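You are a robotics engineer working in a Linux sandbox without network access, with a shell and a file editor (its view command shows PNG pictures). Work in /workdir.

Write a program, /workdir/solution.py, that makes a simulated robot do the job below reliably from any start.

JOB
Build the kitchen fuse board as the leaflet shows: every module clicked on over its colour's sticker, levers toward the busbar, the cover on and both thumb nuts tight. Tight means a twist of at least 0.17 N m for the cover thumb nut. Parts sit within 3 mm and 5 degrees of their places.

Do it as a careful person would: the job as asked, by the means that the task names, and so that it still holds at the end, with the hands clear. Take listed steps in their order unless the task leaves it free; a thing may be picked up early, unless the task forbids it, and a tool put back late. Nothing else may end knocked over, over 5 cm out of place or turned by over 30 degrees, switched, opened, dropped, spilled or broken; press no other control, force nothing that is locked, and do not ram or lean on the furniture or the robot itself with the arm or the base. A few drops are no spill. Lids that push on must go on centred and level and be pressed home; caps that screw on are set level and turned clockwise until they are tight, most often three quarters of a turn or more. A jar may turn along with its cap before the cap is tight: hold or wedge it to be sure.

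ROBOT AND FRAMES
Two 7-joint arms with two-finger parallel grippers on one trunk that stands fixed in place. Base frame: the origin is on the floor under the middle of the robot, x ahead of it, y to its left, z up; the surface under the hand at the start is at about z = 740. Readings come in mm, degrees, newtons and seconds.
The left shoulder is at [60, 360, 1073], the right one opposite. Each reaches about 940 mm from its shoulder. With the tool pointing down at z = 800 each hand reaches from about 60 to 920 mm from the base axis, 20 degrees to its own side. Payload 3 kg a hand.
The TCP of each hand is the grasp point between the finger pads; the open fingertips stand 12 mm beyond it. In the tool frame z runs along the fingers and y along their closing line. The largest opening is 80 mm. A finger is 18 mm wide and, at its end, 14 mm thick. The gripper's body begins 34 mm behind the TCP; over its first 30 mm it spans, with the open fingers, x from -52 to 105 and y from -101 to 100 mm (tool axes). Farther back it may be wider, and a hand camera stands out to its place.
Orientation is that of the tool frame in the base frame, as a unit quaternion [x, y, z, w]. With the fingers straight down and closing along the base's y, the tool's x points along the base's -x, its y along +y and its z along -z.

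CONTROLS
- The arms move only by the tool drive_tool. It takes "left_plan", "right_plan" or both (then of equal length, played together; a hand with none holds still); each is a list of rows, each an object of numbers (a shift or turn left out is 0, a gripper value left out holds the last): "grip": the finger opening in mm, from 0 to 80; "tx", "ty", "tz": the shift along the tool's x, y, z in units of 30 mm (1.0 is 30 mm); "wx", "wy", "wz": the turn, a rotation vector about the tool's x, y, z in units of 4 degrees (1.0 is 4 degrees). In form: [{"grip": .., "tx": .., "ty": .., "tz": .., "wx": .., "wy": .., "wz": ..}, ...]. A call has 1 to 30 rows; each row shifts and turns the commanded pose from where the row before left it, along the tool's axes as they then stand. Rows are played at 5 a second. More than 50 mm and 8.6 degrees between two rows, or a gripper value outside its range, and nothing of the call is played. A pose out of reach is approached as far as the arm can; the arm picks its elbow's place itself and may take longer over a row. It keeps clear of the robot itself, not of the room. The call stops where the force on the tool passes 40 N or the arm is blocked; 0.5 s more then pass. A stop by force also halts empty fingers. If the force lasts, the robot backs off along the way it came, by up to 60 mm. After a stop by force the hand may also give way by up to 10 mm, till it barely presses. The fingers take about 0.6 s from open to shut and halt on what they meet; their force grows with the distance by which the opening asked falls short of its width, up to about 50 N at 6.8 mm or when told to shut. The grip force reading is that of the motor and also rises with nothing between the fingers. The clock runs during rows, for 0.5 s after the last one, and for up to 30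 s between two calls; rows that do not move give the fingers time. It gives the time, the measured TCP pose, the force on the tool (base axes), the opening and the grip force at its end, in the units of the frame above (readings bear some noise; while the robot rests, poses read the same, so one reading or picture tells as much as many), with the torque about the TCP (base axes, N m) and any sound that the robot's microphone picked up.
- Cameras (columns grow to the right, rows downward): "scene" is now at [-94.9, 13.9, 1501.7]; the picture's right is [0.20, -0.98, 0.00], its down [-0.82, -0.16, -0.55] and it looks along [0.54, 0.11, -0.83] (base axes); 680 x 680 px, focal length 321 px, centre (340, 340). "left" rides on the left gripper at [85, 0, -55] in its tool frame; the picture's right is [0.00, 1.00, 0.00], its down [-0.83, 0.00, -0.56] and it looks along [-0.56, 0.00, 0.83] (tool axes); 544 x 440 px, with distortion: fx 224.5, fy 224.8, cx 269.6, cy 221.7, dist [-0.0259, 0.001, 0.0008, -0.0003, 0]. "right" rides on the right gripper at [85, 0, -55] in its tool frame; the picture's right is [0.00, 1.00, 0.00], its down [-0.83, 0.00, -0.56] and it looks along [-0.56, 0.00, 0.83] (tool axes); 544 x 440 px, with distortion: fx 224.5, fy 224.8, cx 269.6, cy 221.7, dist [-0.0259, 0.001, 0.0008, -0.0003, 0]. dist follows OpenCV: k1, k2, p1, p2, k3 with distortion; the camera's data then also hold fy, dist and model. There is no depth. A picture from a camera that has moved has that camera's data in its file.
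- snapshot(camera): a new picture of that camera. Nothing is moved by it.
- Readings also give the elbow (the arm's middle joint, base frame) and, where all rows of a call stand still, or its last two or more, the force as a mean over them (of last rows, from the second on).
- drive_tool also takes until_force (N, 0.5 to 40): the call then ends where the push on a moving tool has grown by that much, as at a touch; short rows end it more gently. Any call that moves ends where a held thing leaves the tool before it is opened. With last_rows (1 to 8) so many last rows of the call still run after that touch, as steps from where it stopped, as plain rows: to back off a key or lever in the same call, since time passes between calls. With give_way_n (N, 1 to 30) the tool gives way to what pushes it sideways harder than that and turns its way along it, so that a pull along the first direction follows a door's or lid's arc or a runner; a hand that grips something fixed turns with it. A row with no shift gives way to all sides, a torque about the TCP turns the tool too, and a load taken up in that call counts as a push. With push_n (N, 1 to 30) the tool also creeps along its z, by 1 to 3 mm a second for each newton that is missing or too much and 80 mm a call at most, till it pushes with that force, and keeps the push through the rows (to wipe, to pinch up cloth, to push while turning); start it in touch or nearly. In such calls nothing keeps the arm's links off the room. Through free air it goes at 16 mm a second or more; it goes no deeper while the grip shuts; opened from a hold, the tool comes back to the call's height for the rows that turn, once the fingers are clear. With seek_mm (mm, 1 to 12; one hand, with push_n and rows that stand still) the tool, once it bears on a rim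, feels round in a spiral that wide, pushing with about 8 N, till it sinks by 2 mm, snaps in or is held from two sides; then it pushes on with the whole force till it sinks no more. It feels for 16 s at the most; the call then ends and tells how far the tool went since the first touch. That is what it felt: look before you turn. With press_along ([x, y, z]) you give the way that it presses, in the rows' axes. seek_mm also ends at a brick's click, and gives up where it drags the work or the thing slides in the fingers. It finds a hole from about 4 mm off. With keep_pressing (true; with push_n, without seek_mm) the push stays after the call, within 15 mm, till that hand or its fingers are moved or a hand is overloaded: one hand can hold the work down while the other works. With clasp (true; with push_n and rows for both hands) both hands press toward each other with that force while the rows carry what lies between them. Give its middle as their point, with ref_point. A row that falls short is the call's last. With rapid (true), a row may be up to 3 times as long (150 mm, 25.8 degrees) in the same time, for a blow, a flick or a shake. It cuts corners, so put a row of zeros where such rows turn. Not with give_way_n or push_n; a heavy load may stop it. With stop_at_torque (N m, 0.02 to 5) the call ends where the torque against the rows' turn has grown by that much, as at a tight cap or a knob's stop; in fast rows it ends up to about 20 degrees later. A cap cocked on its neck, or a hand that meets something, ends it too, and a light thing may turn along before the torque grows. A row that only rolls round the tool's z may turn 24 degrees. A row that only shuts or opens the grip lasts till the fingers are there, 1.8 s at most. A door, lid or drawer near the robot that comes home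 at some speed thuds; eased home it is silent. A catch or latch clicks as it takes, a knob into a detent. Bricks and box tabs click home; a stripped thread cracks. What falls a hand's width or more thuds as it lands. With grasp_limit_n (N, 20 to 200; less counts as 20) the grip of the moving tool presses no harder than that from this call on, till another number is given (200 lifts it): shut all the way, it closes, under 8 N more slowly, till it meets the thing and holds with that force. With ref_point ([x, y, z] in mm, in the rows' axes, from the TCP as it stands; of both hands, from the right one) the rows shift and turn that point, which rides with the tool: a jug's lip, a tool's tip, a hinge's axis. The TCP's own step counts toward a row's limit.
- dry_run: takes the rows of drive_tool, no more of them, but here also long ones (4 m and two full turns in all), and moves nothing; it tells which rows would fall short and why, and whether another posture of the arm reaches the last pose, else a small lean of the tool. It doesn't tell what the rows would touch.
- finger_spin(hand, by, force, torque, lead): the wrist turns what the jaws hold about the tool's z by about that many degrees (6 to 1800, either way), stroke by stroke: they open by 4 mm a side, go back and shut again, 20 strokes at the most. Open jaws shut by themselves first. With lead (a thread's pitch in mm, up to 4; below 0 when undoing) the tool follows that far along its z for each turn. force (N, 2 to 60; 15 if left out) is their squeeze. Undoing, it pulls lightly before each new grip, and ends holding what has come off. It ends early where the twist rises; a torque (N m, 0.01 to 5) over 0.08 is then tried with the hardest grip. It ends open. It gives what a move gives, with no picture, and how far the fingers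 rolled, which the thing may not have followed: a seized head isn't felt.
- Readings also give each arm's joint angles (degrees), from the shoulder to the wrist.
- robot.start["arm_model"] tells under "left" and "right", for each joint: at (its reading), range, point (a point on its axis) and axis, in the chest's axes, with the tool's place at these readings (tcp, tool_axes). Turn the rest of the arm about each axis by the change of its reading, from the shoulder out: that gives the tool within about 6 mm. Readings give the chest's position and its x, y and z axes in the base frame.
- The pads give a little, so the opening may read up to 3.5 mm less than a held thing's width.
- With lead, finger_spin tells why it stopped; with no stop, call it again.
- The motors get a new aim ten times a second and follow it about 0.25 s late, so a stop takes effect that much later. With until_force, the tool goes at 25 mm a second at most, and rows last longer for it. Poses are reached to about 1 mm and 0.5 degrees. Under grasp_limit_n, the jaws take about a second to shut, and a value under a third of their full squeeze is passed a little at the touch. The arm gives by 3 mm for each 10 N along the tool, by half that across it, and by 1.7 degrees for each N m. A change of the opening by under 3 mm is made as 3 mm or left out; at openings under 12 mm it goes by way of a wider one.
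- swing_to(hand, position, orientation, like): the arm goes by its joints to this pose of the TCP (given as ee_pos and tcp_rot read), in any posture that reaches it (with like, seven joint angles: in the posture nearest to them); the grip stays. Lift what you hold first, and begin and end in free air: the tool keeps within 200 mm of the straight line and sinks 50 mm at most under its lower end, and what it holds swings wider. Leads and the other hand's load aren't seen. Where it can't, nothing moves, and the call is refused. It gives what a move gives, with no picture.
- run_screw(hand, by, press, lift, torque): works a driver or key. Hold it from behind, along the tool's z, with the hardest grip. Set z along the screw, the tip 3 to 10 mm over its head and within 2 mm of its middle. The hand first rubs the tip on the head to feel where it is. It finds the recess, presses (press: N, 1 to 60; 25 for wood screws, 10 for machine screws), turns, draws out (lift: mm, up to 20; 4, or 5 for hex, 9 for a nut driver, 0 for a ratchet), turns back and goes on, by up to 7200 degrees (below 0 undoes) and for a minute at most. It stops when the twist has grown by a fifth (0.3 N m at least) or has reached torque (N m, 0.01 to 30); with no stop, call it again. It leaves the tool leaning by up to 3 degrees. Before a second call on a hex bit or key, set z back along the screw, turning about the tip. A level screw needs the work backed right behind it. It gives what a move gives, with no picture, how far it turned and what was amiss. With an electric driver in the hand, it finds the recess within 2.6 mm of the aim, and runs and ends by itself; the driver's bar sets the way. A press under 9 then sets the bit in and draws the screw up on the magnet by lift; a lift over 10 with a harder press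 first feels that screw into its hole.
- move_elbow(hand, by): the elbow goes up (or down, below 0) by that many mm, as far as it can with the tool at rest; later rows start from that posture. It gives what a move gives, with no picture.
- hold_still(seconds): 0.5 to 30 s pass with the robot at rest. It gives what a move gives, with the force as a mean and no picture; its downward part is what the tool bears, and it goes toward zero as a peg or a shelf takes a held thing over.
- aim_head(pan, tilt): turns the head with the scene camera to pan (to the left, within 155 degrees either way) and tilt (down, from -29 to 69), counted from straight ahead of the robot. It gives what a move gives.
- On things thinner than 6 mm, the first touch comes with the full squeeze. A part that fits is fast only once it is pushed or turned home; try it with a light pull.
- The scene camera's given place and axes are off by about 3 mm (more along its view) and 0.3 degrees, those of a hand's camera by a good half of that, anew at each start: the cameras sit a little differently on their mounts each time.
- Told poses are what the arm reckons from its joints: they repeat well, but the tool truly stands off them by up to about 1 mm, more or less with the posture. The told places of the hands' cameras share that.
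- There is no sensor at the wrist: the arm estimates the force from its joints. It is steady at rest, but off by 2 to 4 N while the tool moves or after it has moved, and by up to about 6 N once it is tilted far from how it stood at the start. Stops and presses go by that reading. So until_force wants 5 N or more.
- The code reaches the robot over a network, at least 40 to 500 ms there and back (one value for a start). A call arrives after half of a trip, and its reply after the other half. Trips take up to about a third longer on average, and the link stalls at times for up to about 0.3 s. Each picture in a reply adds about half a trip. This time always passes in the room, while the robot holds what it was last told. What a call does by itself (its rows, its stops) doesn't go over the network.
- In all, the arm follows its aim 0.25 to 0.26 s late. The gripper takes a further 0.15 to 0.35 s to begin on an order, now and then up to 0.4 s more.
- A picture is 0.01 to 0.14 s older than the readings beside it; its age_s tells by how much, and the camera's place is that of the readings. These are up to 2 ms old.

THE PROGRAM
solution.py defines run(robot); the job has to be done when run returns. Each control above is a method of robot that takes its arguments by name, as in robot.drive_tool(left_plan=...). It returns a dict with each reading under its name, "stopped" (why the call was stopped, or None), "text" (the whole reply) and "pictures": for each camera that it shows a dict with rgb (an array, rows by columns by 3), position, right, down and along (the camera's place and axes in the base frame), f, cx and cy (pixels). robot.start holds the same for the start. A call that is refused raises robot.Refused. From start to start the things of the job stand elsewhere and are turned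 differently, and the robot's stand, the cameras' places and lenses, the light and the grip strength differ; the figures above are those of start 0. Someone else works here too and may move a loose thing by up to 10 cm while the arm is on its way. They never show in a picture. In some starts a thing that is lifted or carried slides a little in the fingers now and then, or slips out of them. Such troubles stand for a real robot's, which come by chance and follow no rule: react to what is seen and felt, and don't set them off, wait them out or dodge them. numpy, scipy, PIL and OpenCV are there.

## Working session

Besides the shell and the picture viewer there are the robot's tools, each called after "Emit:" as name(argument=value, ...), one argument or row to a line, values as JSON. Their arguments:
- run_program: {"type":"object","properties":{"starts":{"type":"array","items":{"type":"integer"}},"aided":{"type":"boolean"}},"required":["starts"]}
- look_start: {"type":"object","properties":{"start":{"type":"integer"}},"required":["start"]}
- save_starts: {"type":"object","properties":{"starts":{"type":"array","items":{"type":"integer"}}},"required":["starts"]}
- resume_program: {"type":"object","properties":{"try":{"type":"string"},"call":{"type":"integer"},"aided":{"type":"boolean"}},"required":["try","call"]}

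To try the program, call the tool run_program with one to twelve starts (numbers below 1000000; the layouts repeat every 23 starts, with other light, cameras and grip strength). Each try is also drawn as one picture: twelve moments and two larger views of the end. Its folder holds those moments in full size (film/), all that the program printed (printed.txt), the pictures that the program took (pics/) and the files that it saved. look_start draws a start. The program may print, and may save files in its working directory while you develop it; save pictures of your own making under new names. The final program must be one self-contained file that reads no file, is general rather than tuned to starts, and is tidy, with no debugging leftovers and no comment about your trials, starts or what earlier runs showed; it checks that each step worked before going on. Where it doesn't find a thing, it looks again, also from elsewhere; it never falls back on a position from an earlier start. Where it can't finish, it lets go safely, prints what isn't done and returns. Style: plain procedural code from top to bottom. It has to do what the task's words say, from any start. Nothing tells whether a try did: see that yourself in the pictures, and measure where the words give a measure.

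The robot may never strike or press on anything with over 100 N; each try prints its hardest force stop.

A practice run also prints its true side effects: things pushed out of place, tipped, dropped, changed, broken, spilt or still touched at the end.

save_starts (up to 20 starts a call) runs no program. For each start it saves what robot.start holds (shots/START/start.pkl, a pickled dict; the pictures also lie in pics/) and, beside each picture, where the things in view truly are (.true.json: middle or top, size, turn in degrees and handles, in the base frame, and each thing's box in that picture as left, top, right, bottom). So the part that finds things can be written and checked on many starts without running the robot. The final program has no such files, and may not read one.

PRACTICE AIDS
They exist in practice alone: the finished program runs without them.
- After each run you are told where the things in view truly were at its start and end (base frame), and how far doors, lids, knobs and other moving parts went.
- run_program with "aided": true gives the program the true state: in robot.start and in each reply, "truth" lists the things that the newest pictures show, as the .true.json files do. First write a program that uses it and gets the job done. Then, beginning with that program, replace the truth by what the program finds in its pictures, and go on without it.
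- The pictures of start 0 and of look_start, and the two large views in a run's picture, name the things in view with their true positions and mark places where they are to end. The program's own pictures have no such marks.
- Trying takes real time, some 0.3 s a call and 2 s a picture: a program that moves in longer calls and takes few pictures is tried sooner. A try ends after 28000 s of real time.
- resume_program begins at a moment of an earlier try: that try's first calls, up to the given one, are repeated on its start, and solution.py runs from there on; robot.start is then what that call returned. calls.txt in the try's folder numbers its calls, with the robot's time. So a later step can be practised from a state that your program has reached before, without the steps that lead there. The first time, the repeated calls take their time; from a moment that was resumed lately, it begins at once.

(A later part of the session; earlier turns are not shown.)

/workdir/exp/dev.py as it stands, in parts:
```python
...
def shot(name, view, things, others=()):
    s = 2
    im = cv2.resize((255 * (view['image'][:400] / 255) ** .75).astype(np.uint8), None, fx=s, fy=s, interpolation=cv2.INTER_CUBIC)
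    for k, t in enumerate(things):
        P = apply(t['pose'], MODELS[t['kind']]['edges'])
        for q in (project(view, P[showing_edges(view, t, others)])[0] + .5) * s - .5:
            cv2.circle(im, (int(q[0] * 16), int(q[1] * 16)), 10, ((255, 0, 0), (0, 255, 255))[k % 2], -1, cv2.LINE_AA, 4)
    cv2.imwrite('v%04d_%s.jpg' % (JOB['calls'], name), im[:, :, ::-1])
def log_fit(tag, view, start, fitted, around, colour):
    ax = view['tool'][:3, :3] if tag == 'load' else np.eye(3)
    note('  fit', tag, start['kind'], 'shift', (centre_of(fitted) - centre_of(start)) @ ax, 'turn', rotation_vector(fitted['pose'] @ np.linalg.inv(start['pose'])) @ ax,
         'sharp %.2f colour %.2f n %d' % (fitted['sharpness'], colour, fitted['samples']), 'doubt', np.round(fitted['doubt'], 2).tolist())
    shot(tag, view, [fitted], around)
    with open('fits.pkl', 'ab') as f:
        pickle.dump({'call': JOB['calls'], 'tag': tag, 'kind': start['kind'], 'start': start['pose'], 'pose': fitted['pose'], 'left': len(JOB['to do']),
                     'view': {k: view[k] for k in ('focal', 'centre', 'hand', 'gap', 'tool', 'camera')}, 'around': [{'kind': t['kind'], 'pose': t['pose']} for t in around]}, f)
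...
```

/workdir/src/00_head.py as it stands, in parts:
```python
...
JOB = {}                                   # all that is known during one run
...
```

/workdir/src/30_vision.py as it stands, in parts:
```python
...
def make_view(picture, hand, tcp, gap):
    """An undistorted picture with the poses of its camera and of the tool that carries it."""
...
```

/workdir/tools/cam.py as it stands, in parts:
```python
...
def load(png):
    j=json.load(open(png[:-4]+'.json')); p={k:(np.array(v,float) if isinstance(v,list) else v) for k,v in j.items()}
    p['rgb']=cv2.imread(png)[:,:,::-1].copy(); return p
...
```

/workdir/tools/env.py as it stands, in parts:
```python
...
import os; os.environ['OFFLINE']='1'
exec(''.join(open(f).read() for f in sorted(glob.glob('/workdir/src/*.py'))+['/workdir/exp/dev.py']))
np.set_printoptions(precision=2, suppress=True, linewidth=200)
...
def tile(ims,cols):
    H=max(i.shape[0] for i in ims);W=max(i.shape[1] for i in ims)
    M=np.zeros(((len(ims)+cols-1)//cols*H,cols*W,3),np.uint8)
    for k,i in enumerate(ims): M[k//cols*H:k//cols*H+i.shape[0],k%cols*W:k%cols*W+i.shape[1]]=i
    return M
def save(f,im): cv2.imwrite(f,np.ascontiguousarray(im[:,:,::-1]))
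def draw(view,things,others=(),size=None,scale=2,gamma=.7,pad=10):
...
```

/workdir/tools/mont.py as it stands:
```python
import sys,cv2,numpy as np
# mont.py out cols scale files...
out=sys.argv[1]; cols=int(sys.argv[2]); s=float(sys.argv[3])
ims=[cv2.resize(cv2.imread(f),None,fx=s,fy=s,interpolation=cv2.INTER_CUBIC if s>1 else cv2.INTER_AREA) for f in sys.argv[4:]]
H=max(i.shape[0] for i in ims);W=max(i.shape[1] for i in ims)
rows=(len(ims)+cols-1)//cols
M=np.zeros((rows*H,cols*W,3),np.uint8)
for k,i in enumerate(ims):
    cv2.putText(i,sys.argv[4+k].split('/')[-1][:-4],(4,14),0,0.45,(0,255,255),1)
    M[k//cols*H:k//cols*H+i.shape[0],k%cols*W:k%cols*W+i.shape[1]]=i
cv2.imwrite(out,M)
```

```bash
cd /workdir && cut -c1-220 runs/012_start23/log.txt | sed 's/ op [0-9.]*$//' | awk 'length>0' | grep -v travel | head -170
```

```text
[267 393s] ## step 0 lat [0. 0.] off [ 0.1 -0.6  8.2] turn [-0.1  0.1 -0.3] F [ 5.2  2.1 22.6] T [0.28, -0.21, 0.03]
[268 393s] ## step 1 lat [-0.  0.] off [ 0.1 -0.6  8.2] turn [-0.2  0.1 -0.3] F [ 5.8  2.2 24.1] T [0.27, -0.2, 0.02]
[269 394s] ## step 2 lat [-0.  0.] off [ 0.1 -0.7  8.2] turn [-0.2  0.1 -0.3] F [ 6.3  2.8 25.9] T [0.31, -0.24, 0.02]
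[270 395s] ## step 3 lat [-0.2 -0. ] off [ 0.1 -0.7  8.2] turn [-0.2  0.1 -0.3] F [ 6.4  2.7 26.1] T [0.29, -0.25, 0.03]
[271 396s] ## step 4 lat [-0.2 -0. ] off [ 0.1 -0.8  8.2] turn [-0.2  0.1 -0.3] F [ 6.9  3.6 28. ] T [0.34, -0.27, 0.01]
[272 396s] ## step 5 lat [-0.2 -0.1] off [ 0.1 -0.9  8.2] turn [-0.2  0.1 -0.3] F [ 7.4  4.2 29.9] T [0.37, -0.31, 0.02]
[273 397s] ## step 6 lat [-0.3 -0.2] off [ 0.1 -0.9  8.2] turn [-0.4  0.2 -0.3] F [ 5.9  4.  30.9] T [0.33, -0.3, 0.04]
[274 398s] ## step 7 lat [-0.1 -0.2] off [-0.  -0.9  8.2] turn [-0.4  0.2 -0.3] F [ 6.2  4.5 32.4] T [0.36, -0.3, 0.04]
[275 399s] ## step 8 lat [-0.2 -0.2] off [-0.  -0.9  8.2] turn [-0.4  0.2 -0.3] F [ 6.4  4.6 32.8] T [0.36, -0.31, 0.03]
[276 399s] ## step 9 lat [-0.2 -0.2] off [-0.  -1.   8.2] turn [-0.3  0.1 -0.3] F [ 6.9  5.2 34.6] T [0.37, -0.32, 0.01]
[277 400s] ## step 10 lat [-0.2 -0.3] off [-0.  -0.9  8.2] turn [-0.3  0.1 -0.3] F [ 7.6  4.6 36. ] T [0.34, -0.35, 0.03]
[278 401s] ## step 11 lat [-0.3 -0.2] off [-0.  -0.7  8.2] turn [-0.5  0.2 -0.3] F [ 5.9  3.8 37. ] T [0.34, -0.33, 0.01]
[279 402s]    ! drive_tool {} ['stopped in row 1 (right hand): the force on the tool passed its limit at 42 N (the readings are from after the stop); the commanded pose is now the measured one']
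[282 404s]   fit case case shift [ 1.9 -0.3  0.9] turn [0.2 0.2 0.3] sharp 0.25 colour 0.80 n 1165 doubt [0.07, 0.05, 0.08, 0.06, 0.05, 0.03]
[282 404s]   fit after busbar shift [-0.3  0.6  1.8] turn [-0.2  1.  -1.2] sharp 0.51 colour 0.00 n 238 doubt [0.3, 0.15, 0.43, 0.57, 0.33, 0.06]
[282 404s]    seated [ 0.5 -0.5  1.8] [ 0.3 -0.9 -1.2]
[282 404s] ===  dark module [794.7  -3.7 777.2] left site 0 [ 0.   0.  64.5] y169 p15 > y176 p15 slack 14 worth 19 SEAT
[288 416s]   fit seen dark module shift [-0.7 -0.5 -0.1] turn [-0.  -0.   0.3] sharp 0.61 colour 0.76 n 236 doubt [0.15, 0.08, 0.35, 0.09, 0.09, 0.2]
[293 420s]   fit seen dark module shift [-0.4  0.5 -0.4] turn [ 0.  -0.1  0. ] sharp 0.57 colour 0.68 n 253 doubt [0.11, 0.05, 0.19, 0.09, 0.08, 0.15]
[300 427s] gripped 44.6 of 45.0 force 41.7
[304 432s]   fit load dark module shift [-1.4  0.   2.6] turn [-0.2  1.8  0.3] sharp 0.34 colour 0.61 n 198 doubt [0.2, 0.07, 0.18, 0.15, 0.23, 0.2]
[304 432s]   fit case case shift [ 1.9 -1.3 -0.5] turn [-0.  -0.1  1.3] sharp 0.50 colour 0.79 n 821 doubt [0.06, 0.09, 0.11, 0.12, 0.07, 0.04]
[309 438s]   fit load dark module shift [-1.  -0.2  2.2] turn [ 0.1 -0.5  0.1] sharp 0.31 colour 0.49 n 207 doubt [0.2, 0.07, 0.2, 0.16, 0.23, 0.21]
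[309 438s]   fit case case shift [-0.4 -0.2 -0.6] turn [ 0.  -0.2  0.1] sharp 0.50 colour 0.75 n 834 doubt [0.04, 0.06, 0.06, 0.07, 0.04, 0.02]
[309 438s] line up miss [2.7 0.6 1.9]
[314 442s]   fit load dark module shift [-0.1  0.1  2.1] turn [ 0.2 -1.8 -0.1] sharp 0.49 colour 0.54 n 205 doubt [0.17, 0.06, 0.18, 0.12, 0.18, 0.15]
[314 442s]   fit case case shift [ 0.  -0.1 -0.8] turn [ 0.  -0.2 -0. ] sharp 0.51 colour 0.77 n 841 doubt [0.04, 0.07, 0.06, 0.07, 0.04, 0.02]
[314 442s] line up miss [-1.4  0.3  2.3]
[319 446s]   fit load dark module shift [-0. -0. -0.] turn [ 0.  -0.5 -0. ] sharp 0.47 colour 0.57 n 203 doubt [0.18, 0.07, 0.18, 0.13, 0.17, 0.16]
[319 446s]   fit case case shift [-0.   0.2 -0.9] turn [ 0.  -0.2 -0. ] sharp 0.51 colour 0.76 n 846 doubt [0.04, 0.07, 0.06, 0.08, 0.04, 0.02]
[319 446s] line up miss [ 0.   0.3 -0.6]
[322 448s] ## above off [-0.2  0.1  9. ] turn [ 0.1 -0.1 -0.1] F [ 0.4  0.2 -0.7] T [0.05, 0.06, -0.02]
[324 450s] ## step 0 lat [0. 0.] off [-0.3  0.1  7.7] turn [ 0.1 -0.1 -0.1] F [ 0.6 -0.4 -0.4] T [0.09, 0.07, -0.03]
[325 451s] ## step 1 lat [-0.  0.] off [-0.3  0.1  7.7] turn [ 0.1 -0.1 -0.1] F [ 0.6 -0.4 -0.4] T [0.08, 0.07, -0.03]
[326 452s] ## step 2 lat [-0.  0.] off [-0.5  0.2  6.6] turn [ 0.1 -0.1 -0.1] F [ 0.4 -0.4 -0.6] T [0.1, 0.03, -0.01]
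[327 452s] ## step 3 lat [0. 0.] off [-0.6  0.2  6.3] turn [ 0.1 -0.1 -0.1] F [ 0.4 -0.4 -0.5] T [0.09, -0.01, 0.0]
[328 453s] ## step 4 lat [0. 0.] off [-0.5  0.2  4.6] turn [ 0.1 -0.1 -0.1] F [-0.1 -0.8 -0.9] T [0.13, -0.02, -0.01]
[329 454s] ## step 5 lat [0. 0.] off [-0.6  0.2  4.3] turn [ 0.1 -0.1 -0.1] F [ 0.  -0.8 -0.8] T [0.11, -0.01, 0.0]
[330 455s] ## step 6 lat [0. 0.] off [0.1 0.  2.2] turn [ 0.1 -0.1 -0.1] F [-0.1 -0.7 -0.6] T [0.12, -0.05, 0.03]
[331 455s] ## step 7 lat [0. 0.] off [-0.1  0.   2. ] turn [ 0.1 -0.1 -0.1] F [ 0.  -0.8 -0.7] T [0.15, -0.03, 0.02]
[332 456s] ## step 8 lat [0. 0.] off [-0.2 -0.1  1.5] turn [ 0.1 -0.1 -0.1] F [ 0.1 -0.8 -0.7] T [0.14, -0.05, 0.04]
[333 457s] ## step 9 lat [0. 0.] off [-0.2 -0.1  1. ] turn [ 0.1 -0.1 -0.1] F [ 0.5 -1.  -0.6] T [0.14, -0.05, 0.05]
[334 458s] ## step 10 lat [0. 0.] off [-0.2  0.   0.9] turn [ 0.1 -0.1 -0.1] F [ 0.5 -1.1  2.8] T [0.1, -0.05, 0.06]
[335 458s] ## step 11 lat [0. 0.] off [-0.2  0.1  0.9] turn [ 0.1 -0.1 -0.1] F [ 0.8 -1.5  4.9] T [0.1, -0.08, 0.04]
[336 459s] ## step 12 lat [-0.   0.2] off [-0.2  0.1  0.9] turn [ 0.1 -0.1 -0.1] F [ 0.7 -1.3  5. ] T [0.08, -0.06, 0.07]
[337 460s] ## step 13 lat [-0.   0.2] off [-0.3  0.2  0.9] turn [ 0.1 -0.1 -0.1] F [ 1.3 -1.7  7.2] T [0.06, -0.09, 0.05]
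[338 461s] ## step 14 lat [-0.1  0.2] off [-0.2  0.   0.8] turn [ 0.2  0.1 -0.1] F [ 1.2 -0.7  8.9] T [0.13, -0.1, 0.05]
[339 461s] ## step 15 lat [-0.  0.] off [-0.4  0.2  0.8] turn [ 0.1 -0.1 -0.1] F [ 2.2 -2.2 11.5] T [0.01, -0.17, 0.03]
[340 462s] ## step 16 lat [-0.2  0.2] off [-0.2  0.   0.8] turn [ 0.2  0.1 -0.1] F [ 2.2 -1.4 13.1] T [0.08, -0.16, 0.04]
[341 463s] ## step 17 lat [-0.2  0.2] off [-0.3  0.   0.8] turn [ 0.1  0.1 -0.1] F [ 2.1 -1.3 13. ] T [0.09, -0.14, 0.04]
[342 464s] ## step 18 lat [-0.2  0.2] off [-0.3  0.   0.8] turn [ 0.2  0.1 -0.1] F [ 2.5 -1.4 15.1] T [0.09, -0.19, 0.06]
[343 464s] ## step 19 lat [-0.2  0.2] off [-0.   0.1  0.7] turn [ 0.2  0.2 -0.1] F [ 1.2 -2.3 16.9] T [0.0, -0.09, 0.06]
[344 465s] ## step 20 lat [-0.1  0.3] off [-0.2 -0.2  0.7] turn [ 0.3  0.2 -0.1] F [ 2.6 -0.7 19. ] T [0.08, -0.18, 0.07]
[345 466s] ## step 21 lat [-0.2  0.1] off [-0.2 -0.2  0.7] turn [ 0.3  0.2 -0.1] F [ 2.5 -0.8 18.6] T [0.06, -0.16, 0.06]
[346 467s] ## step 22 lat [-0.2  0.1] off [-0.  -0.3  0.7] turn [ 0.3  0.3 -0.1] F [ 1.7 -1.1 20.4] T [0.08, -0.12, 0.05]
[347 468s] ## step 23 lat [-0.1  0.1] off [ 0.1 -0.2  0.6] turn [ 0.3  0.3 -0.1] F [ 2.  -1.3 22.2] T [0.05, -0.06, 0.07]
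[348 468s]    ! drive_tool {} ['heard: snap']
[348 468s] ## step 24 lat [-0.2  0.2] off [-0.1 -0.1 -0.1] turn [ 0.2  0.2 -0.1] F [ 1.7 -0.8 23.3] T [-0.09, -0.24, 0.05]
[349 469s] ## step 25 lat [-0.1  0.1] off [-0.1 -0.1 -0.1] turn [ 0.2  0.2 -0.1] F [ 1.1 -1.1 22.7] T [-0.08, -0.22, 0.05]
[350 470s] ## step 26 lat [-0.1  0.1] off [-0.  -0.1 -0.1] turn [ 0.2  0.2 -0.1] F [ 0.6  0.2 24.3] T [-0.1, -0.23, 0.07]
[351 471s] ## step 27 lat [-0.  0.] off [-0.1 -0.1 -0.1] turn [ 0.2  0.3 -0.1] F [ 1.3 -0.1 26.4] T [-0.11, -0.24, 0.09]
[352 471s] ## step 28 lat [-0.  0.] off [-0.1 -0.1 -0.1] turn [ 0.2  0.4 -0.1] F [ 2.  -0.6 28.6] T [-0.13, -0.23, 0.07]
[353 472s] ## step 29 lat [-0.2  0.1] off [-0.1 -0.1 -0.2] turn [ 0.2  0.4 -0.1] F [ 2.7 -1.1 30.6] T [-0.11, -0.22, 0.08]
[354 473s] ## step 30 lat [-0.2  0.1] off [-0.1 -0.1 -0.2] turn [ 0.2  0.4 -0.1] F [ 2.7 -1.  30.6] T [-0.13, -0.22, 0.07]
[355 474s] ## step 31 lat [-0.2  0.1] off [-0.1 -0.1 -0.2] turn [ 0.3  0.5 -0.1] F [ 3.6 -1.3 32.7] T [-0.1, -0.19, 0.08]
[356 474s] ## step 32 lat [-0.3  0.2] off [-0.  -0.1 -0.2] turn [ 0.3  0.6 -0.1] F [ 1.8 -2.1 34.2] T [-0.09, -0.19, 0.05]
[357 475s] ## step 33 lat [-0.1  0.2] off [-0.  -0.1 -0.3] turn [ 0.4  0.8 -0.1] F [ 1.8 -0.6 35.5] T [-0.05, -0.16, 0.09]
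[358 475s]   fit load dark module shift [-0.6 -0.2  0. ] turn [ 0.3 -0.8  0.1] sharp 0.49 colour 0.56 n 198 doubt [0.17, 0.07, 0.18, 0.13, 0.18, 0.15]
[358 475s]   fit case case shift [ 0.2 -0.  -0.6] turn [ 0.  -0.2  0. ] sharp 0.51 colour 0.76 n 831 doubt [0.04, 0.06, 0.06, 0.07, 0.04, 0.02]
[358 475s]    in case [ 0.3 -0.  -0.7] [ 0.  -0.  -0.1]
[359 476s] ## unload off [-0.  -0.1 -0.3] turn [ 0.4  0.8 -0.1] F [-1.7  1.7 22.5] T [0.02, 0.0, 0.07]
[360 478s] ## open off [-0.  -0.1 -0.3] turn [ 0.3  0.8 -0.1] F [-0.1 -0.8 -0.1] T [0.1, -0.02, 0.05]
[362 480s]   fit case case shift [ 0.1 -0.1 -0.6] turn [-0.1 -0.2  0. ] sharp 0.52 colour 0.75 n 1032 doubt [0.05, 0.06, 0.06, 0.08, 0.04, 0.03]
[362 480s]   fit after dark module shift [-0.3  0.   0.1] turn [0.2 0.5 0.3] sharp 0.56 colour 0.00 n 232 doubt [0.13, 0.08, 0.27, 0.18, 0.18, 0.16]
[362 480s]    seated [ 0.6 -0.1  0.1] [-0.1 -0.5  0.3]
[362 480s] ===  purple module [789.3 149.9 777.2] left site 0 [ 4.   0.  64.5] y166 p0 > y177 p0 slack 14 worth 19 SEAT
[366 487s]   fit seen purple module shift [-0.9  0.1 -0. ] turn [-0.   0.   0.2] sharp 0.63 colour 0.74 n 246 doubt [0.15, 0.07, 0.29, 0.09, 0.09, 0.19]
[371 490s]   fit seen purple module shift [-0.4 -0.  -0.6] turn [-0. -0. -0.] sharp 0.58 colour 0.53 n 256 doubt [0.11, 0.05, 0.14, 0.08, 0.08, 0.16]
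[378 497s] gripped 44.4 of 45.0 force 42.1
[382 502s]   fit load purple module shift [-0.2  0.   1.4] turn [-0.1 -0.2 -0.2] sharp 0.52 colour 0.50 n 225 doubt [0.12, 0.05, 0.13, 0.09, 0.16, 0.16]
[382 502s]   fit case case shift [ 0.2 -0.1 -0.7] turn [ 0.  -0.2 -0. ] sharp 0.48 colour 0.73 n 965 doubt [0.05, 0.05, 0.1, 0.06, 0.06, 0.03]
[386 507s]   fit load purple module shift [-0.7 -0.1  0.2] turn [ 0.2 -0.8  0.1] sharp 0.35 colour 0.37 n 227 doubt [0.15, 0.07, 0.13, 0.13, 0.24, 0.19]
[386 507s]   fit case case shift [-0.1  0.1 -0.7] turn [ 0.  -0.2  0. ] sharp 0.46 colour 0.72 n 872 doubt [0.04, 0.03, 0.04, 0.03, 0.03, 0.03]
[386 507s] line up miss [ 2.5  1.7 -0.3]
[391 511s]   fit load purple module shift [-0.5  0.1  0.1] turn [-0.1 -1.  -0.1] sharp 0.32 colour 0.35 n 227 doubt [0.16, 0.07, 0.14, 0.14, 0.25, 0.2]
[391 511s]   fit case case shift [-0.1 -0.1 -0.6] turn [ 0.1 -0.2 -0. ] sharp 0.44 colour 0.70 n 881 doubt [0.04, 0.04, 0.04, 0.04, 0.03, 0.03]
[391 511s] line up miss [ 0.8 -0.3  0.3]
[392 512s]    ! drive_tool {} ['heard: pop']
[395 514s] ## above off [0.6 0.3 8.5] turn [-0.2 -0.1  0.2] F [-0.1 -0.8 -1.3] T [0.1, 0.06, 0.04]
[397 516s] ## step 0 lat [0. 0.] off [-0.6  0.2  8.2] turn [-0.2 -0.1  0.2] F [-0.1 -0.7 -0.9] T [0.1, 0.06, 0.02]
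[398 517s] ## step 1 lat [ 0. -0.] off [-0.5  0.   7.3] turn [-0.3 -0.1  0.2] F [-0.1 -0.6 -1. ] T [0.07, 0.05, 0.04]
[399 518s] ## step 2 lat [ 0. -0.] off [-0.4  0.   5.8] turn [-0.3 -0.1  0.2] F [-0.1 -0.6 -1. ] T [0.09, 0.01, 0.04]
[400 518s] ## step 3 lat [ 0. -0.] off [-0.5  0.   5.6] turn [-0.2 -0.1  0.2] F [ 0.  -0.7 -0.9] T [0.09, 0.0, 0.05]
[401 519s] ## step 4 lat [-0. -0.] off [-0.6 -0.   5.2] turn [-0.2 -0.1  0.2] F [ 0.1 -0.5 -0.9] T [0.09, 0.02, 0.07]
[402 520s] ## step 5 lat [-0. -0.] off [-0.4  0.1  4. ] turn [-0.3 -0.1  0.2] F [-0.1 -0.4 -0.9] T [0.08, -0.06, 0.05]
[403 521s] ## step 6 lat [ 0. -0.] off [-0.6 -0.1  3.4] turn [-0.2 -0.1  0.2] F [-0.3 -0.4 -1. ] T [0.06, -0.05, 0.04]
[404 521s] ## step 7 lat [ 0. -0.] off [-0.4 -0.1  2.2] turn [-0.2 -0.1  0.2] F [ 0.4 -0.4 -1.1] T [0.07, 0.0, 0.05]
[405 522s] ## step 8 lat [-0. -0.] off [-0.4 -0.2  2. ] turn [-0.2 -0.1  0.2] F [ 0.5 -0.5 -1. ] T [0.08, 0.0, 0.04]
[406 523s] ## step 9 lat [-0. -0.] off [-0.8 -0.4  0.9] turn [-0.2 -0.1  0.2] F [ 0.4 -0.5 -1.2] T [0.1, -0.01, 0.08]
[407 524s] ## step 10 lat [-0. -0.] off [-0.8 -0.3  0.6] turn [-0.2 -0.1  0.2] F [ 0.7 -0.7  1.6] T [0.1, 0.01, 0.06]
[408 524s] ## step 11 lat [-0. -0.] off [-0.8 -0.3  0.5] turn [-0.2  0.1  0.2] F [ 0.4 -0.5  2.1] T [0.1, 0.01, 0.06]
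[409 525s] ## step 12 lat [-0. -0.] off [-0.9 -0.2  0.5] turn [-0.2  0.1  0.2] F [ 1.2 -0.8  4.9] T [0.09, 0.0, 0.08]
[410 526s] ## step 13 lat [-0.  0.] off [-0.9 -0.1  0.4] turn [-0.2  0.1  0.2] F [ 2.1 -1.1  7. ] T [0.08, -0.03, 0.04]
[411 527s] ## step 14 lat [-0.2  0. ] off [-0.9 -0.   0.4] turn [-0.2  0.1  0.2] F [ 1.9 -1.   7.2] T [0.08, -0.02, 0.1]
[412 528s] ## step 15 lat [-0.2  0. ] off [-0.5  0.4  0.4] turn [-0.3  0.2  0.2] F [ 1.3 -1.6  8.8] T [0.02, 0.02, 0.07]
[413 528s] ## step 16 lat [-0.1  0.1] off [-0.6  0.2  0.4] turn [-0.1  0.1  0.2] F [ 2.6 -0.6 11.3] T [0.1, -0.03, 0.06]
[414 529s] ## step 17 lat [-0.3 -0. ] off [-0.4  0.1  0.3] turn [-0.1  0.3  0.2] F [ 2.  -1.1 12.8] T [0.05, -0.03, 0.06]
[415 530s] ## step 18 lat [-0.2  0. ] off [-0.4  0.2  0.3] turn [-0.2  0.3  0.2] F [ 2.3 -1.4 14.8] T [0.07, -0.04, 0.07]
[416 530s] ## step 19 lat [-0.2  0.1] off [-0.4  0.2  0.3] turn [-0.2  0.3  0.2] F [ 2.4 -1.4 14.8] T [0.06, -0.03, 0.05]
[417 531s] ## step 20 lat [-0.2  0.1] off [-0.5  0.2  0.2] turn [-0.2  0.3  0.2] F [ 2.9 -1.6 17.2] T [0.03, -0.05, 0.05]
[418 532s] ## step 21 lat [-0.3  0.1] off [-0.4  0.3  0.2] turn [-0.2  0.5  0.2] F [ 1.9 -1.9 18.5] T [-0.02, -0.04, 0.05]
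[419 533s] ## step 22 lat [-0.2  0.1] off [-0.4  0.3  0.2] turn [-0.1  0.4 -0.1] F [ 2.4 -2.7 21.4] T [-0.04, -0.04, 0.05]
[420 534s] ## step 23 lat [-0.2  0.2] off [-0.1  0.1  0.2] turn [ 0.1  0.5 -0.1] F [ 1.3 -1.4 20.2] T [-0.01, 0.05, 0.08]
[421 534s]    ! drive_tool {} ['heard: snap']
[421 534s] ## step 24 lat [-0.  0.] off [ 0.8 -0.3 -0.8] turn [0.1 0.8 0. ] F [ 4.1 -2.5 20.7] T [-0.02, 0.01, 0.1]
[422 535s] ## step 25 lat [-0.4  0.2] off [ 0.8 -0.3 -0.8] turn [0.1 0.8 0. ] F [ 5.2 -3.  23.7] T [-0.02, 0.09, 0.12]
[423 536s] ## step 26 lat [-0.5  0.2] off [ 0.8 -0.3 -0.8] turn [0.1 0.8 0. ] F [ 2.1 -1.5 24.6] T [-0.08, 0.02, 0.09]
[424 537s] ## step 27 lat [-0.2  0.1] off [ 0.8 -0.3 -0.8] turn [0.1 0.8 0. ] F [ 2.8 -1.8 26.6] T [-0.08, -0.0, 0.1]
[425 537s] ## step 28 lat [-0.3  0.1] off [ 0.8 -0.3 -0.8] turn [0.1 0.8 0. ] F [ 2.9 -1.9 26.8] T [-0.06, -0.03, 0.11]
[426 538s] ## step 29 lat [-0.3  0.1] off [ 0.8 -0.3 -0.8] turn [0.1 0.8 0. ] F [ 3.8 -2.3 29.2] T [-0.08, -0.02, 0.1]
[427 539s] ## step 30 lat [-0.4  0.2] off [ 0.9 -0.3 -0.8] turn [0.1 0.8 0. ] F [ 2.4 -2.8 30.9] T [-0.07, -0.01, 0.08]
[428 540s] ## step 31 lat [-0.2  0.2] off [ 0.9 -0.3 -0.8] turn [0.1 0.8 0. ] F [ 1.8 -1.2 32.4] T [-0.1, -0.07, 0.11]
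[429 540s] ## step 32 lat [-0.2  0.1] off [ 0.9 -0.3 -0.8] turn [0.1 0.8 0. ] F [ 2.4 -1.4 34.6] T [-0.12, -0.1, 0.12]
[430 541s] ## step 33 lat [-0.2  0.1] off [ 0.9 -0.3 -0.9] turn [0.1 0.8 0. ] F [ 2.6 -1.4 34.7] T [-0.11, -0.1, 0.12]
[431 542s] ## step 34 lat [-0.3  0.1] off [ 0.9 -0.3 -0.9] turn [0.1 0.8 0. ] F [ 0.7 -2.2 36.5] T [-0.13, -0.11, 0.09]
[432 542s]   fit load purple module shift [-0.7 -0.  -0. ] turn [ 0.1 -1.5 -0.1] sharp 0.33 colour 0.40 n 226 doubt [0.17, 0.08, 0.14, 0.14, 0.24, 0.21]
[432 542s]   fit case case shift [-0.1  0.2 -0.8] turn [ 0.1 -0.2  0. ] sharp 0.39 colour 0.70 n 881 doubt [0.05, 0.04, 0.04, 0.03, 0.03, 0.03]
[432 542s]    in case [ 1.6 -0.1 -0.7] [ 0.1 -0.7  0. ]
[433 543s] ## unload off [ 0.9 -0.3 -0.9] turn [0.1 0.8 0. ] F [-3.3 -0.4 25.5] T [-0.14, -0.04, 0.13]
[434 545s] ## open off [ 1.  -0.2 -0.9] turn [0.1 0.8 0. ] F [-0.3 -0.2 -0.5] T [0.04, -0.06, 0.09]
[436 546s]   fit case case shift [ 0.1 -0.1 -0.7] turn [ 0.2 -0.3 -0. ] sharp 0.42 colour 0.66 n 1122 doubt [0.05, 0.04, 0.05, 0.04, 0.04, 0.03]
[436 546s]   fit after purple module shift [ 0.1  0.2 -0.3] turn [-0.   0.2 -0. ] sharp 0.61 colour 0.00 n 157 doubt [0.24, 0.11, 0.24, 0.23, 0.35, 0.24]
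[436 546s]    seated [-0.  -0.2 -0.3] [ 0.  -0.1 -0. ]
```

```bash
cd /workdir/runs/012_start23; ls; ls pics | head; python ../../tools/mont.py ../../view/a.png 3 0.6 v0282_after.jpg v0304_load.jpg v0319_load.jpg v0371_seen.jpg v0382_load.jpg v0386_load.jpg v0391_load.jpg v0432_load.jpg v0436_case.jpg
```

```text
calls.txt
film
film.png
fits.pkl
log.txt
pics
printed.txt
solution.py
v0282_after.jpg
v0282_case.jpg
v0288_seen.jpg
v0293_seen.jpg
v0304_case.jpg
v0304_load.jpg
v0309_case.jpg
v0309_load.jpg
v0314_case.jpg
v0314_load.jpg
v0319_case.jpg
v0319_load.jpg
v0358_case.jpg
v0358_load.jpg
v0362_after.jpg
v0362_case.jpg
v0366_seen.jpg
v0371_seen.jpg
v0382_case.jpg
v0382_load.jpg
v0386_case.jpg
v0386_load.jpg
v0391_case.jpg
v0391_load.jpg
v0432_case.jpg
v0432_load.jpg
v0436_after.jpg
v0436_case.jpg
287_right.json
287_right.png
314_right.json
314_right.png
321_left.json
321_left.png
326_left.json
326_left.png
338_left.json
338_left.png
```

View /workdir/view/a.png

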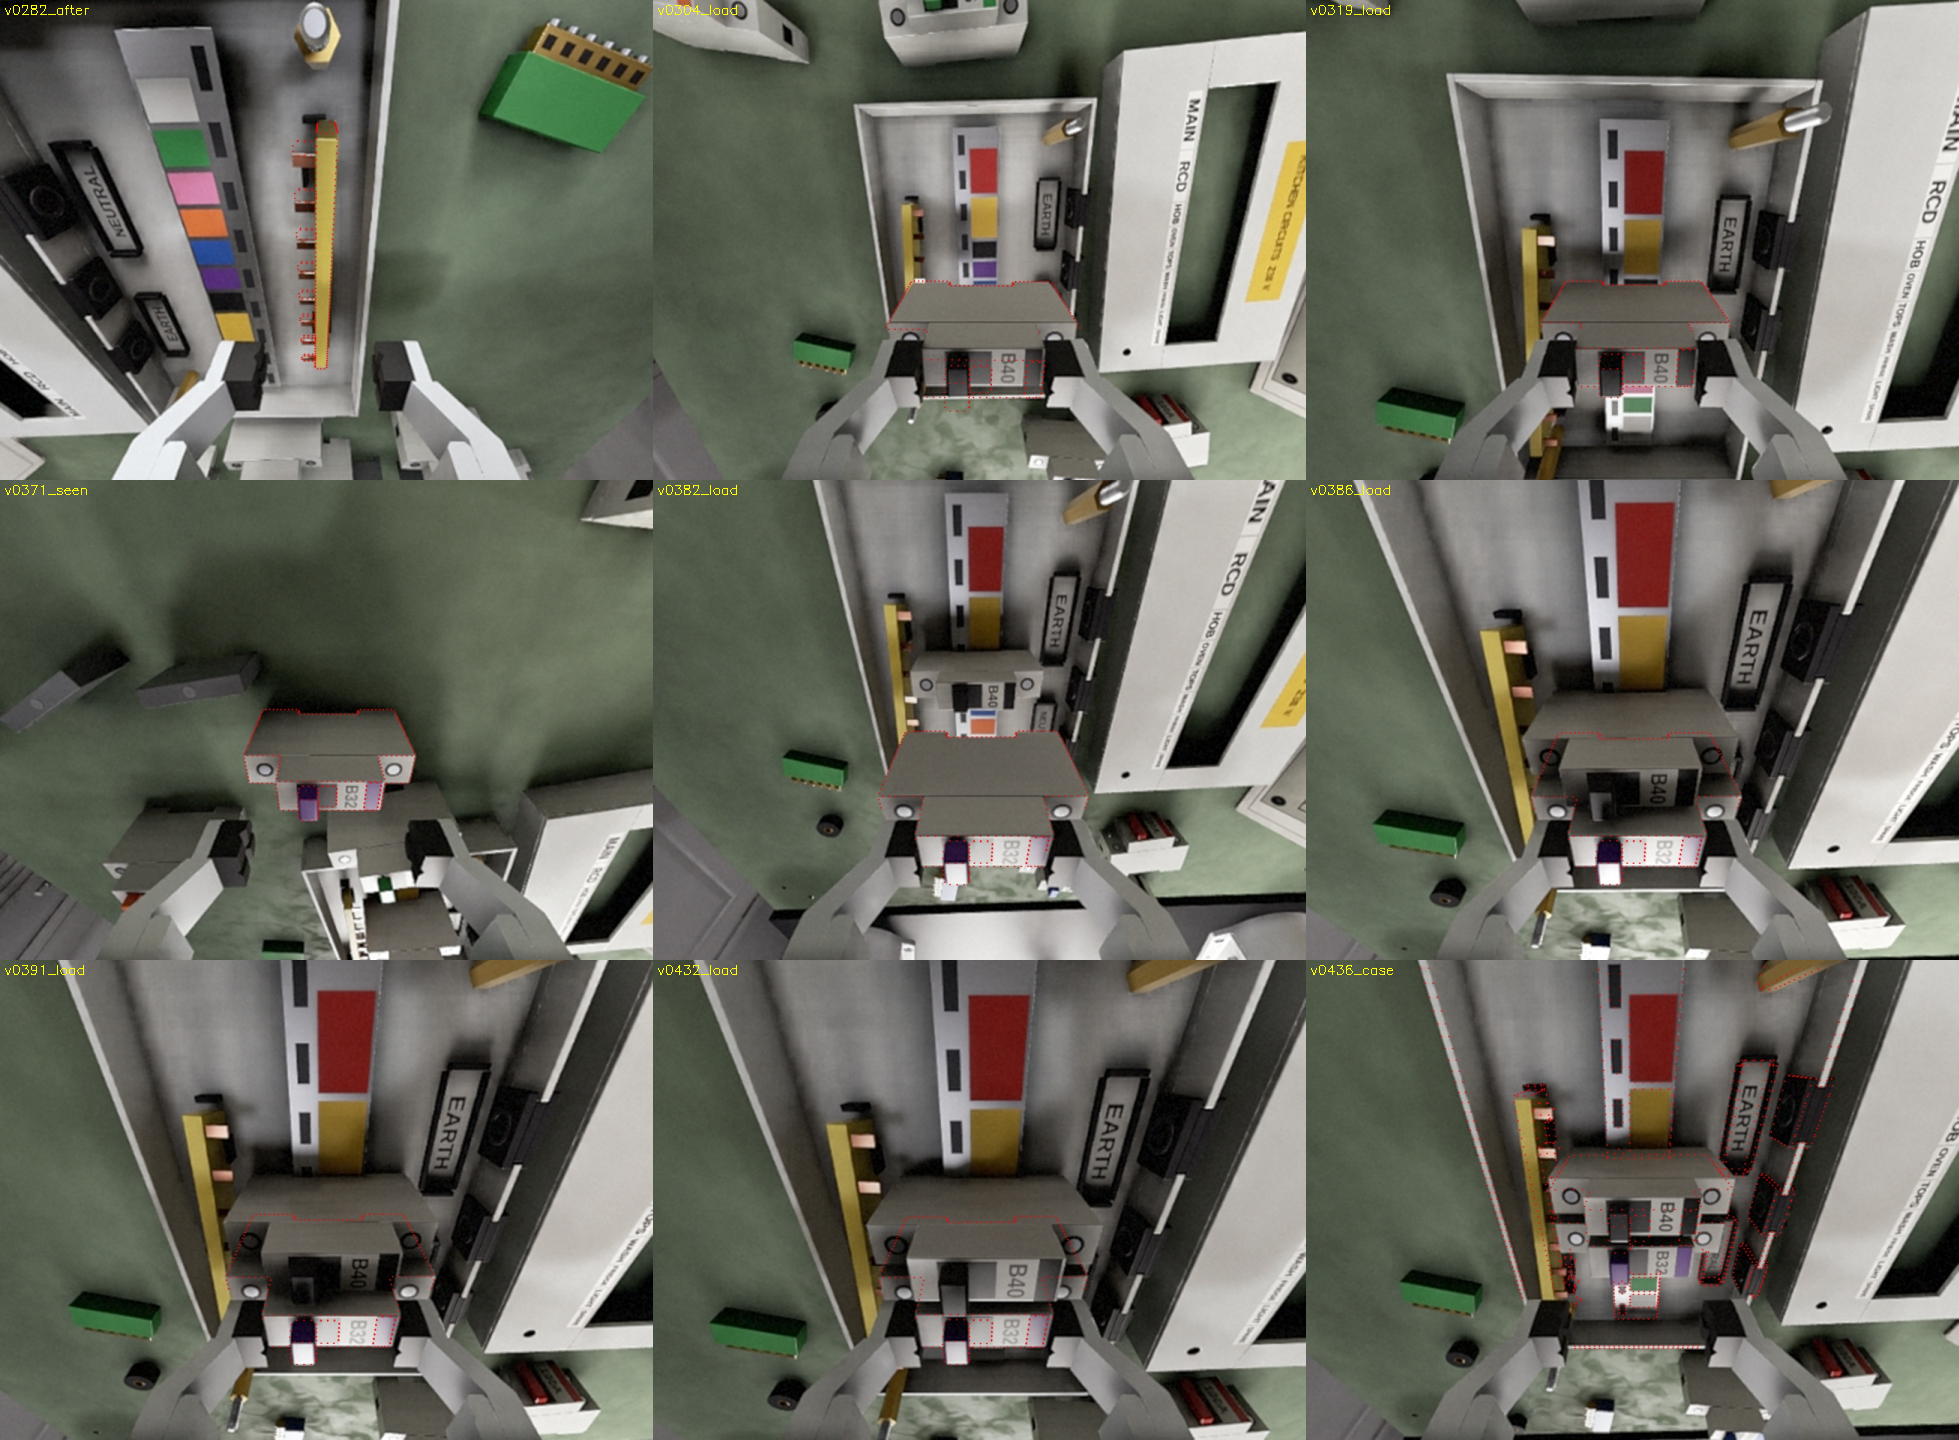

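```bash
cd /workdir && cat >> tools/env.py <<'E'
def records(folder):
    """logged fits of a run, each with its picture"""
    import re
    R=[]
    with open(folder+'/fits.pkl','rb') as f:
        while True:
            try: R.append(pickle.load(f))
            except EOFError: break
    if os.path.exists(folder+'/i%04d.png'%R[0]['call']):
        for r in R: r['view']['image']=np.ascontiguousarray(cv2.imread(folder+'/i%04d.png'%r['call'])[:,:,::-1])
        return R
    pics=[]
    for p in sorted(glob.glob(folder+'/pics/*.json')):
        j=json.load(open(p))
        if 'scene' not in p: pics.append((p,j))
    for r in R:
        p,j=min(pics,key=lambda a:np.linalg.norm(np.array(a[1]['position'])-r['view']['camera'][:3,3])+100*np.linalg.norm(np.array(a[1]['along'])-r['view']['camera'][:3,2]))
        j=dict(j,rgb=cv2.imread(p[:-5]+'.png')[:,:,::-1]); r['view']['image']=make_view(j,'left',[0,0,0],0)['image']; r['pic']=p
    return R
E
python - <<'E'
def sub(f,a,b):
    s=open(f).read(); assert a in s,(f,a); open(f,'w').write(s.replace(a,b))
sub('exp/dev.py',"    shot(tag, view, [fitted], around)\n","    cv2.imwrite('i%04d.png' % JOB['calls'], view['image'][:, :, ::-1])\n")
E
cat runs/011_start23/pics/$(ls runs/011_start23/pics | grep json | tail -1) | head -c 700; cat > /tmp/t.py <<'E'
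exec(open('/workdir/tools/env.py').read())
R=records('runs/011_start23'); ims=[]
for r in R:
    if r['kind']=='busbar' and r['call']>230:
        print(r['call'],r['pic']); v=r['view']
        im=draw(v,[{'kind':'busbar','pose':r['pose']}],scale=4); ims.append(im[:,880:1300])
save('view/a.png',tile(ims,4))
E
python /tmp/t.py
```

```text
{"position": [279.5, 290.1, 783.0], "right": [0.9784, -0.2064, 0.0013], "down": [-0.0747, -0.3484, 0.9344], "along": [-0.1924, -0.9143, -0.3564], "f": 224.5, "cx": 269.6, "cy": 221.7, "fy": 224.8, "dist": [-0.0259, 0.001, 0.0008, -0.0003, 0], "model": "radial", "age_s": 0.013}237 runs/011_start23/pics/267_right.json
243 runs/011_start23/pics/274_right.json
253 runs/011_start23/pics/284_right.json
256 runs/011_start23/pics/287_right.json
```

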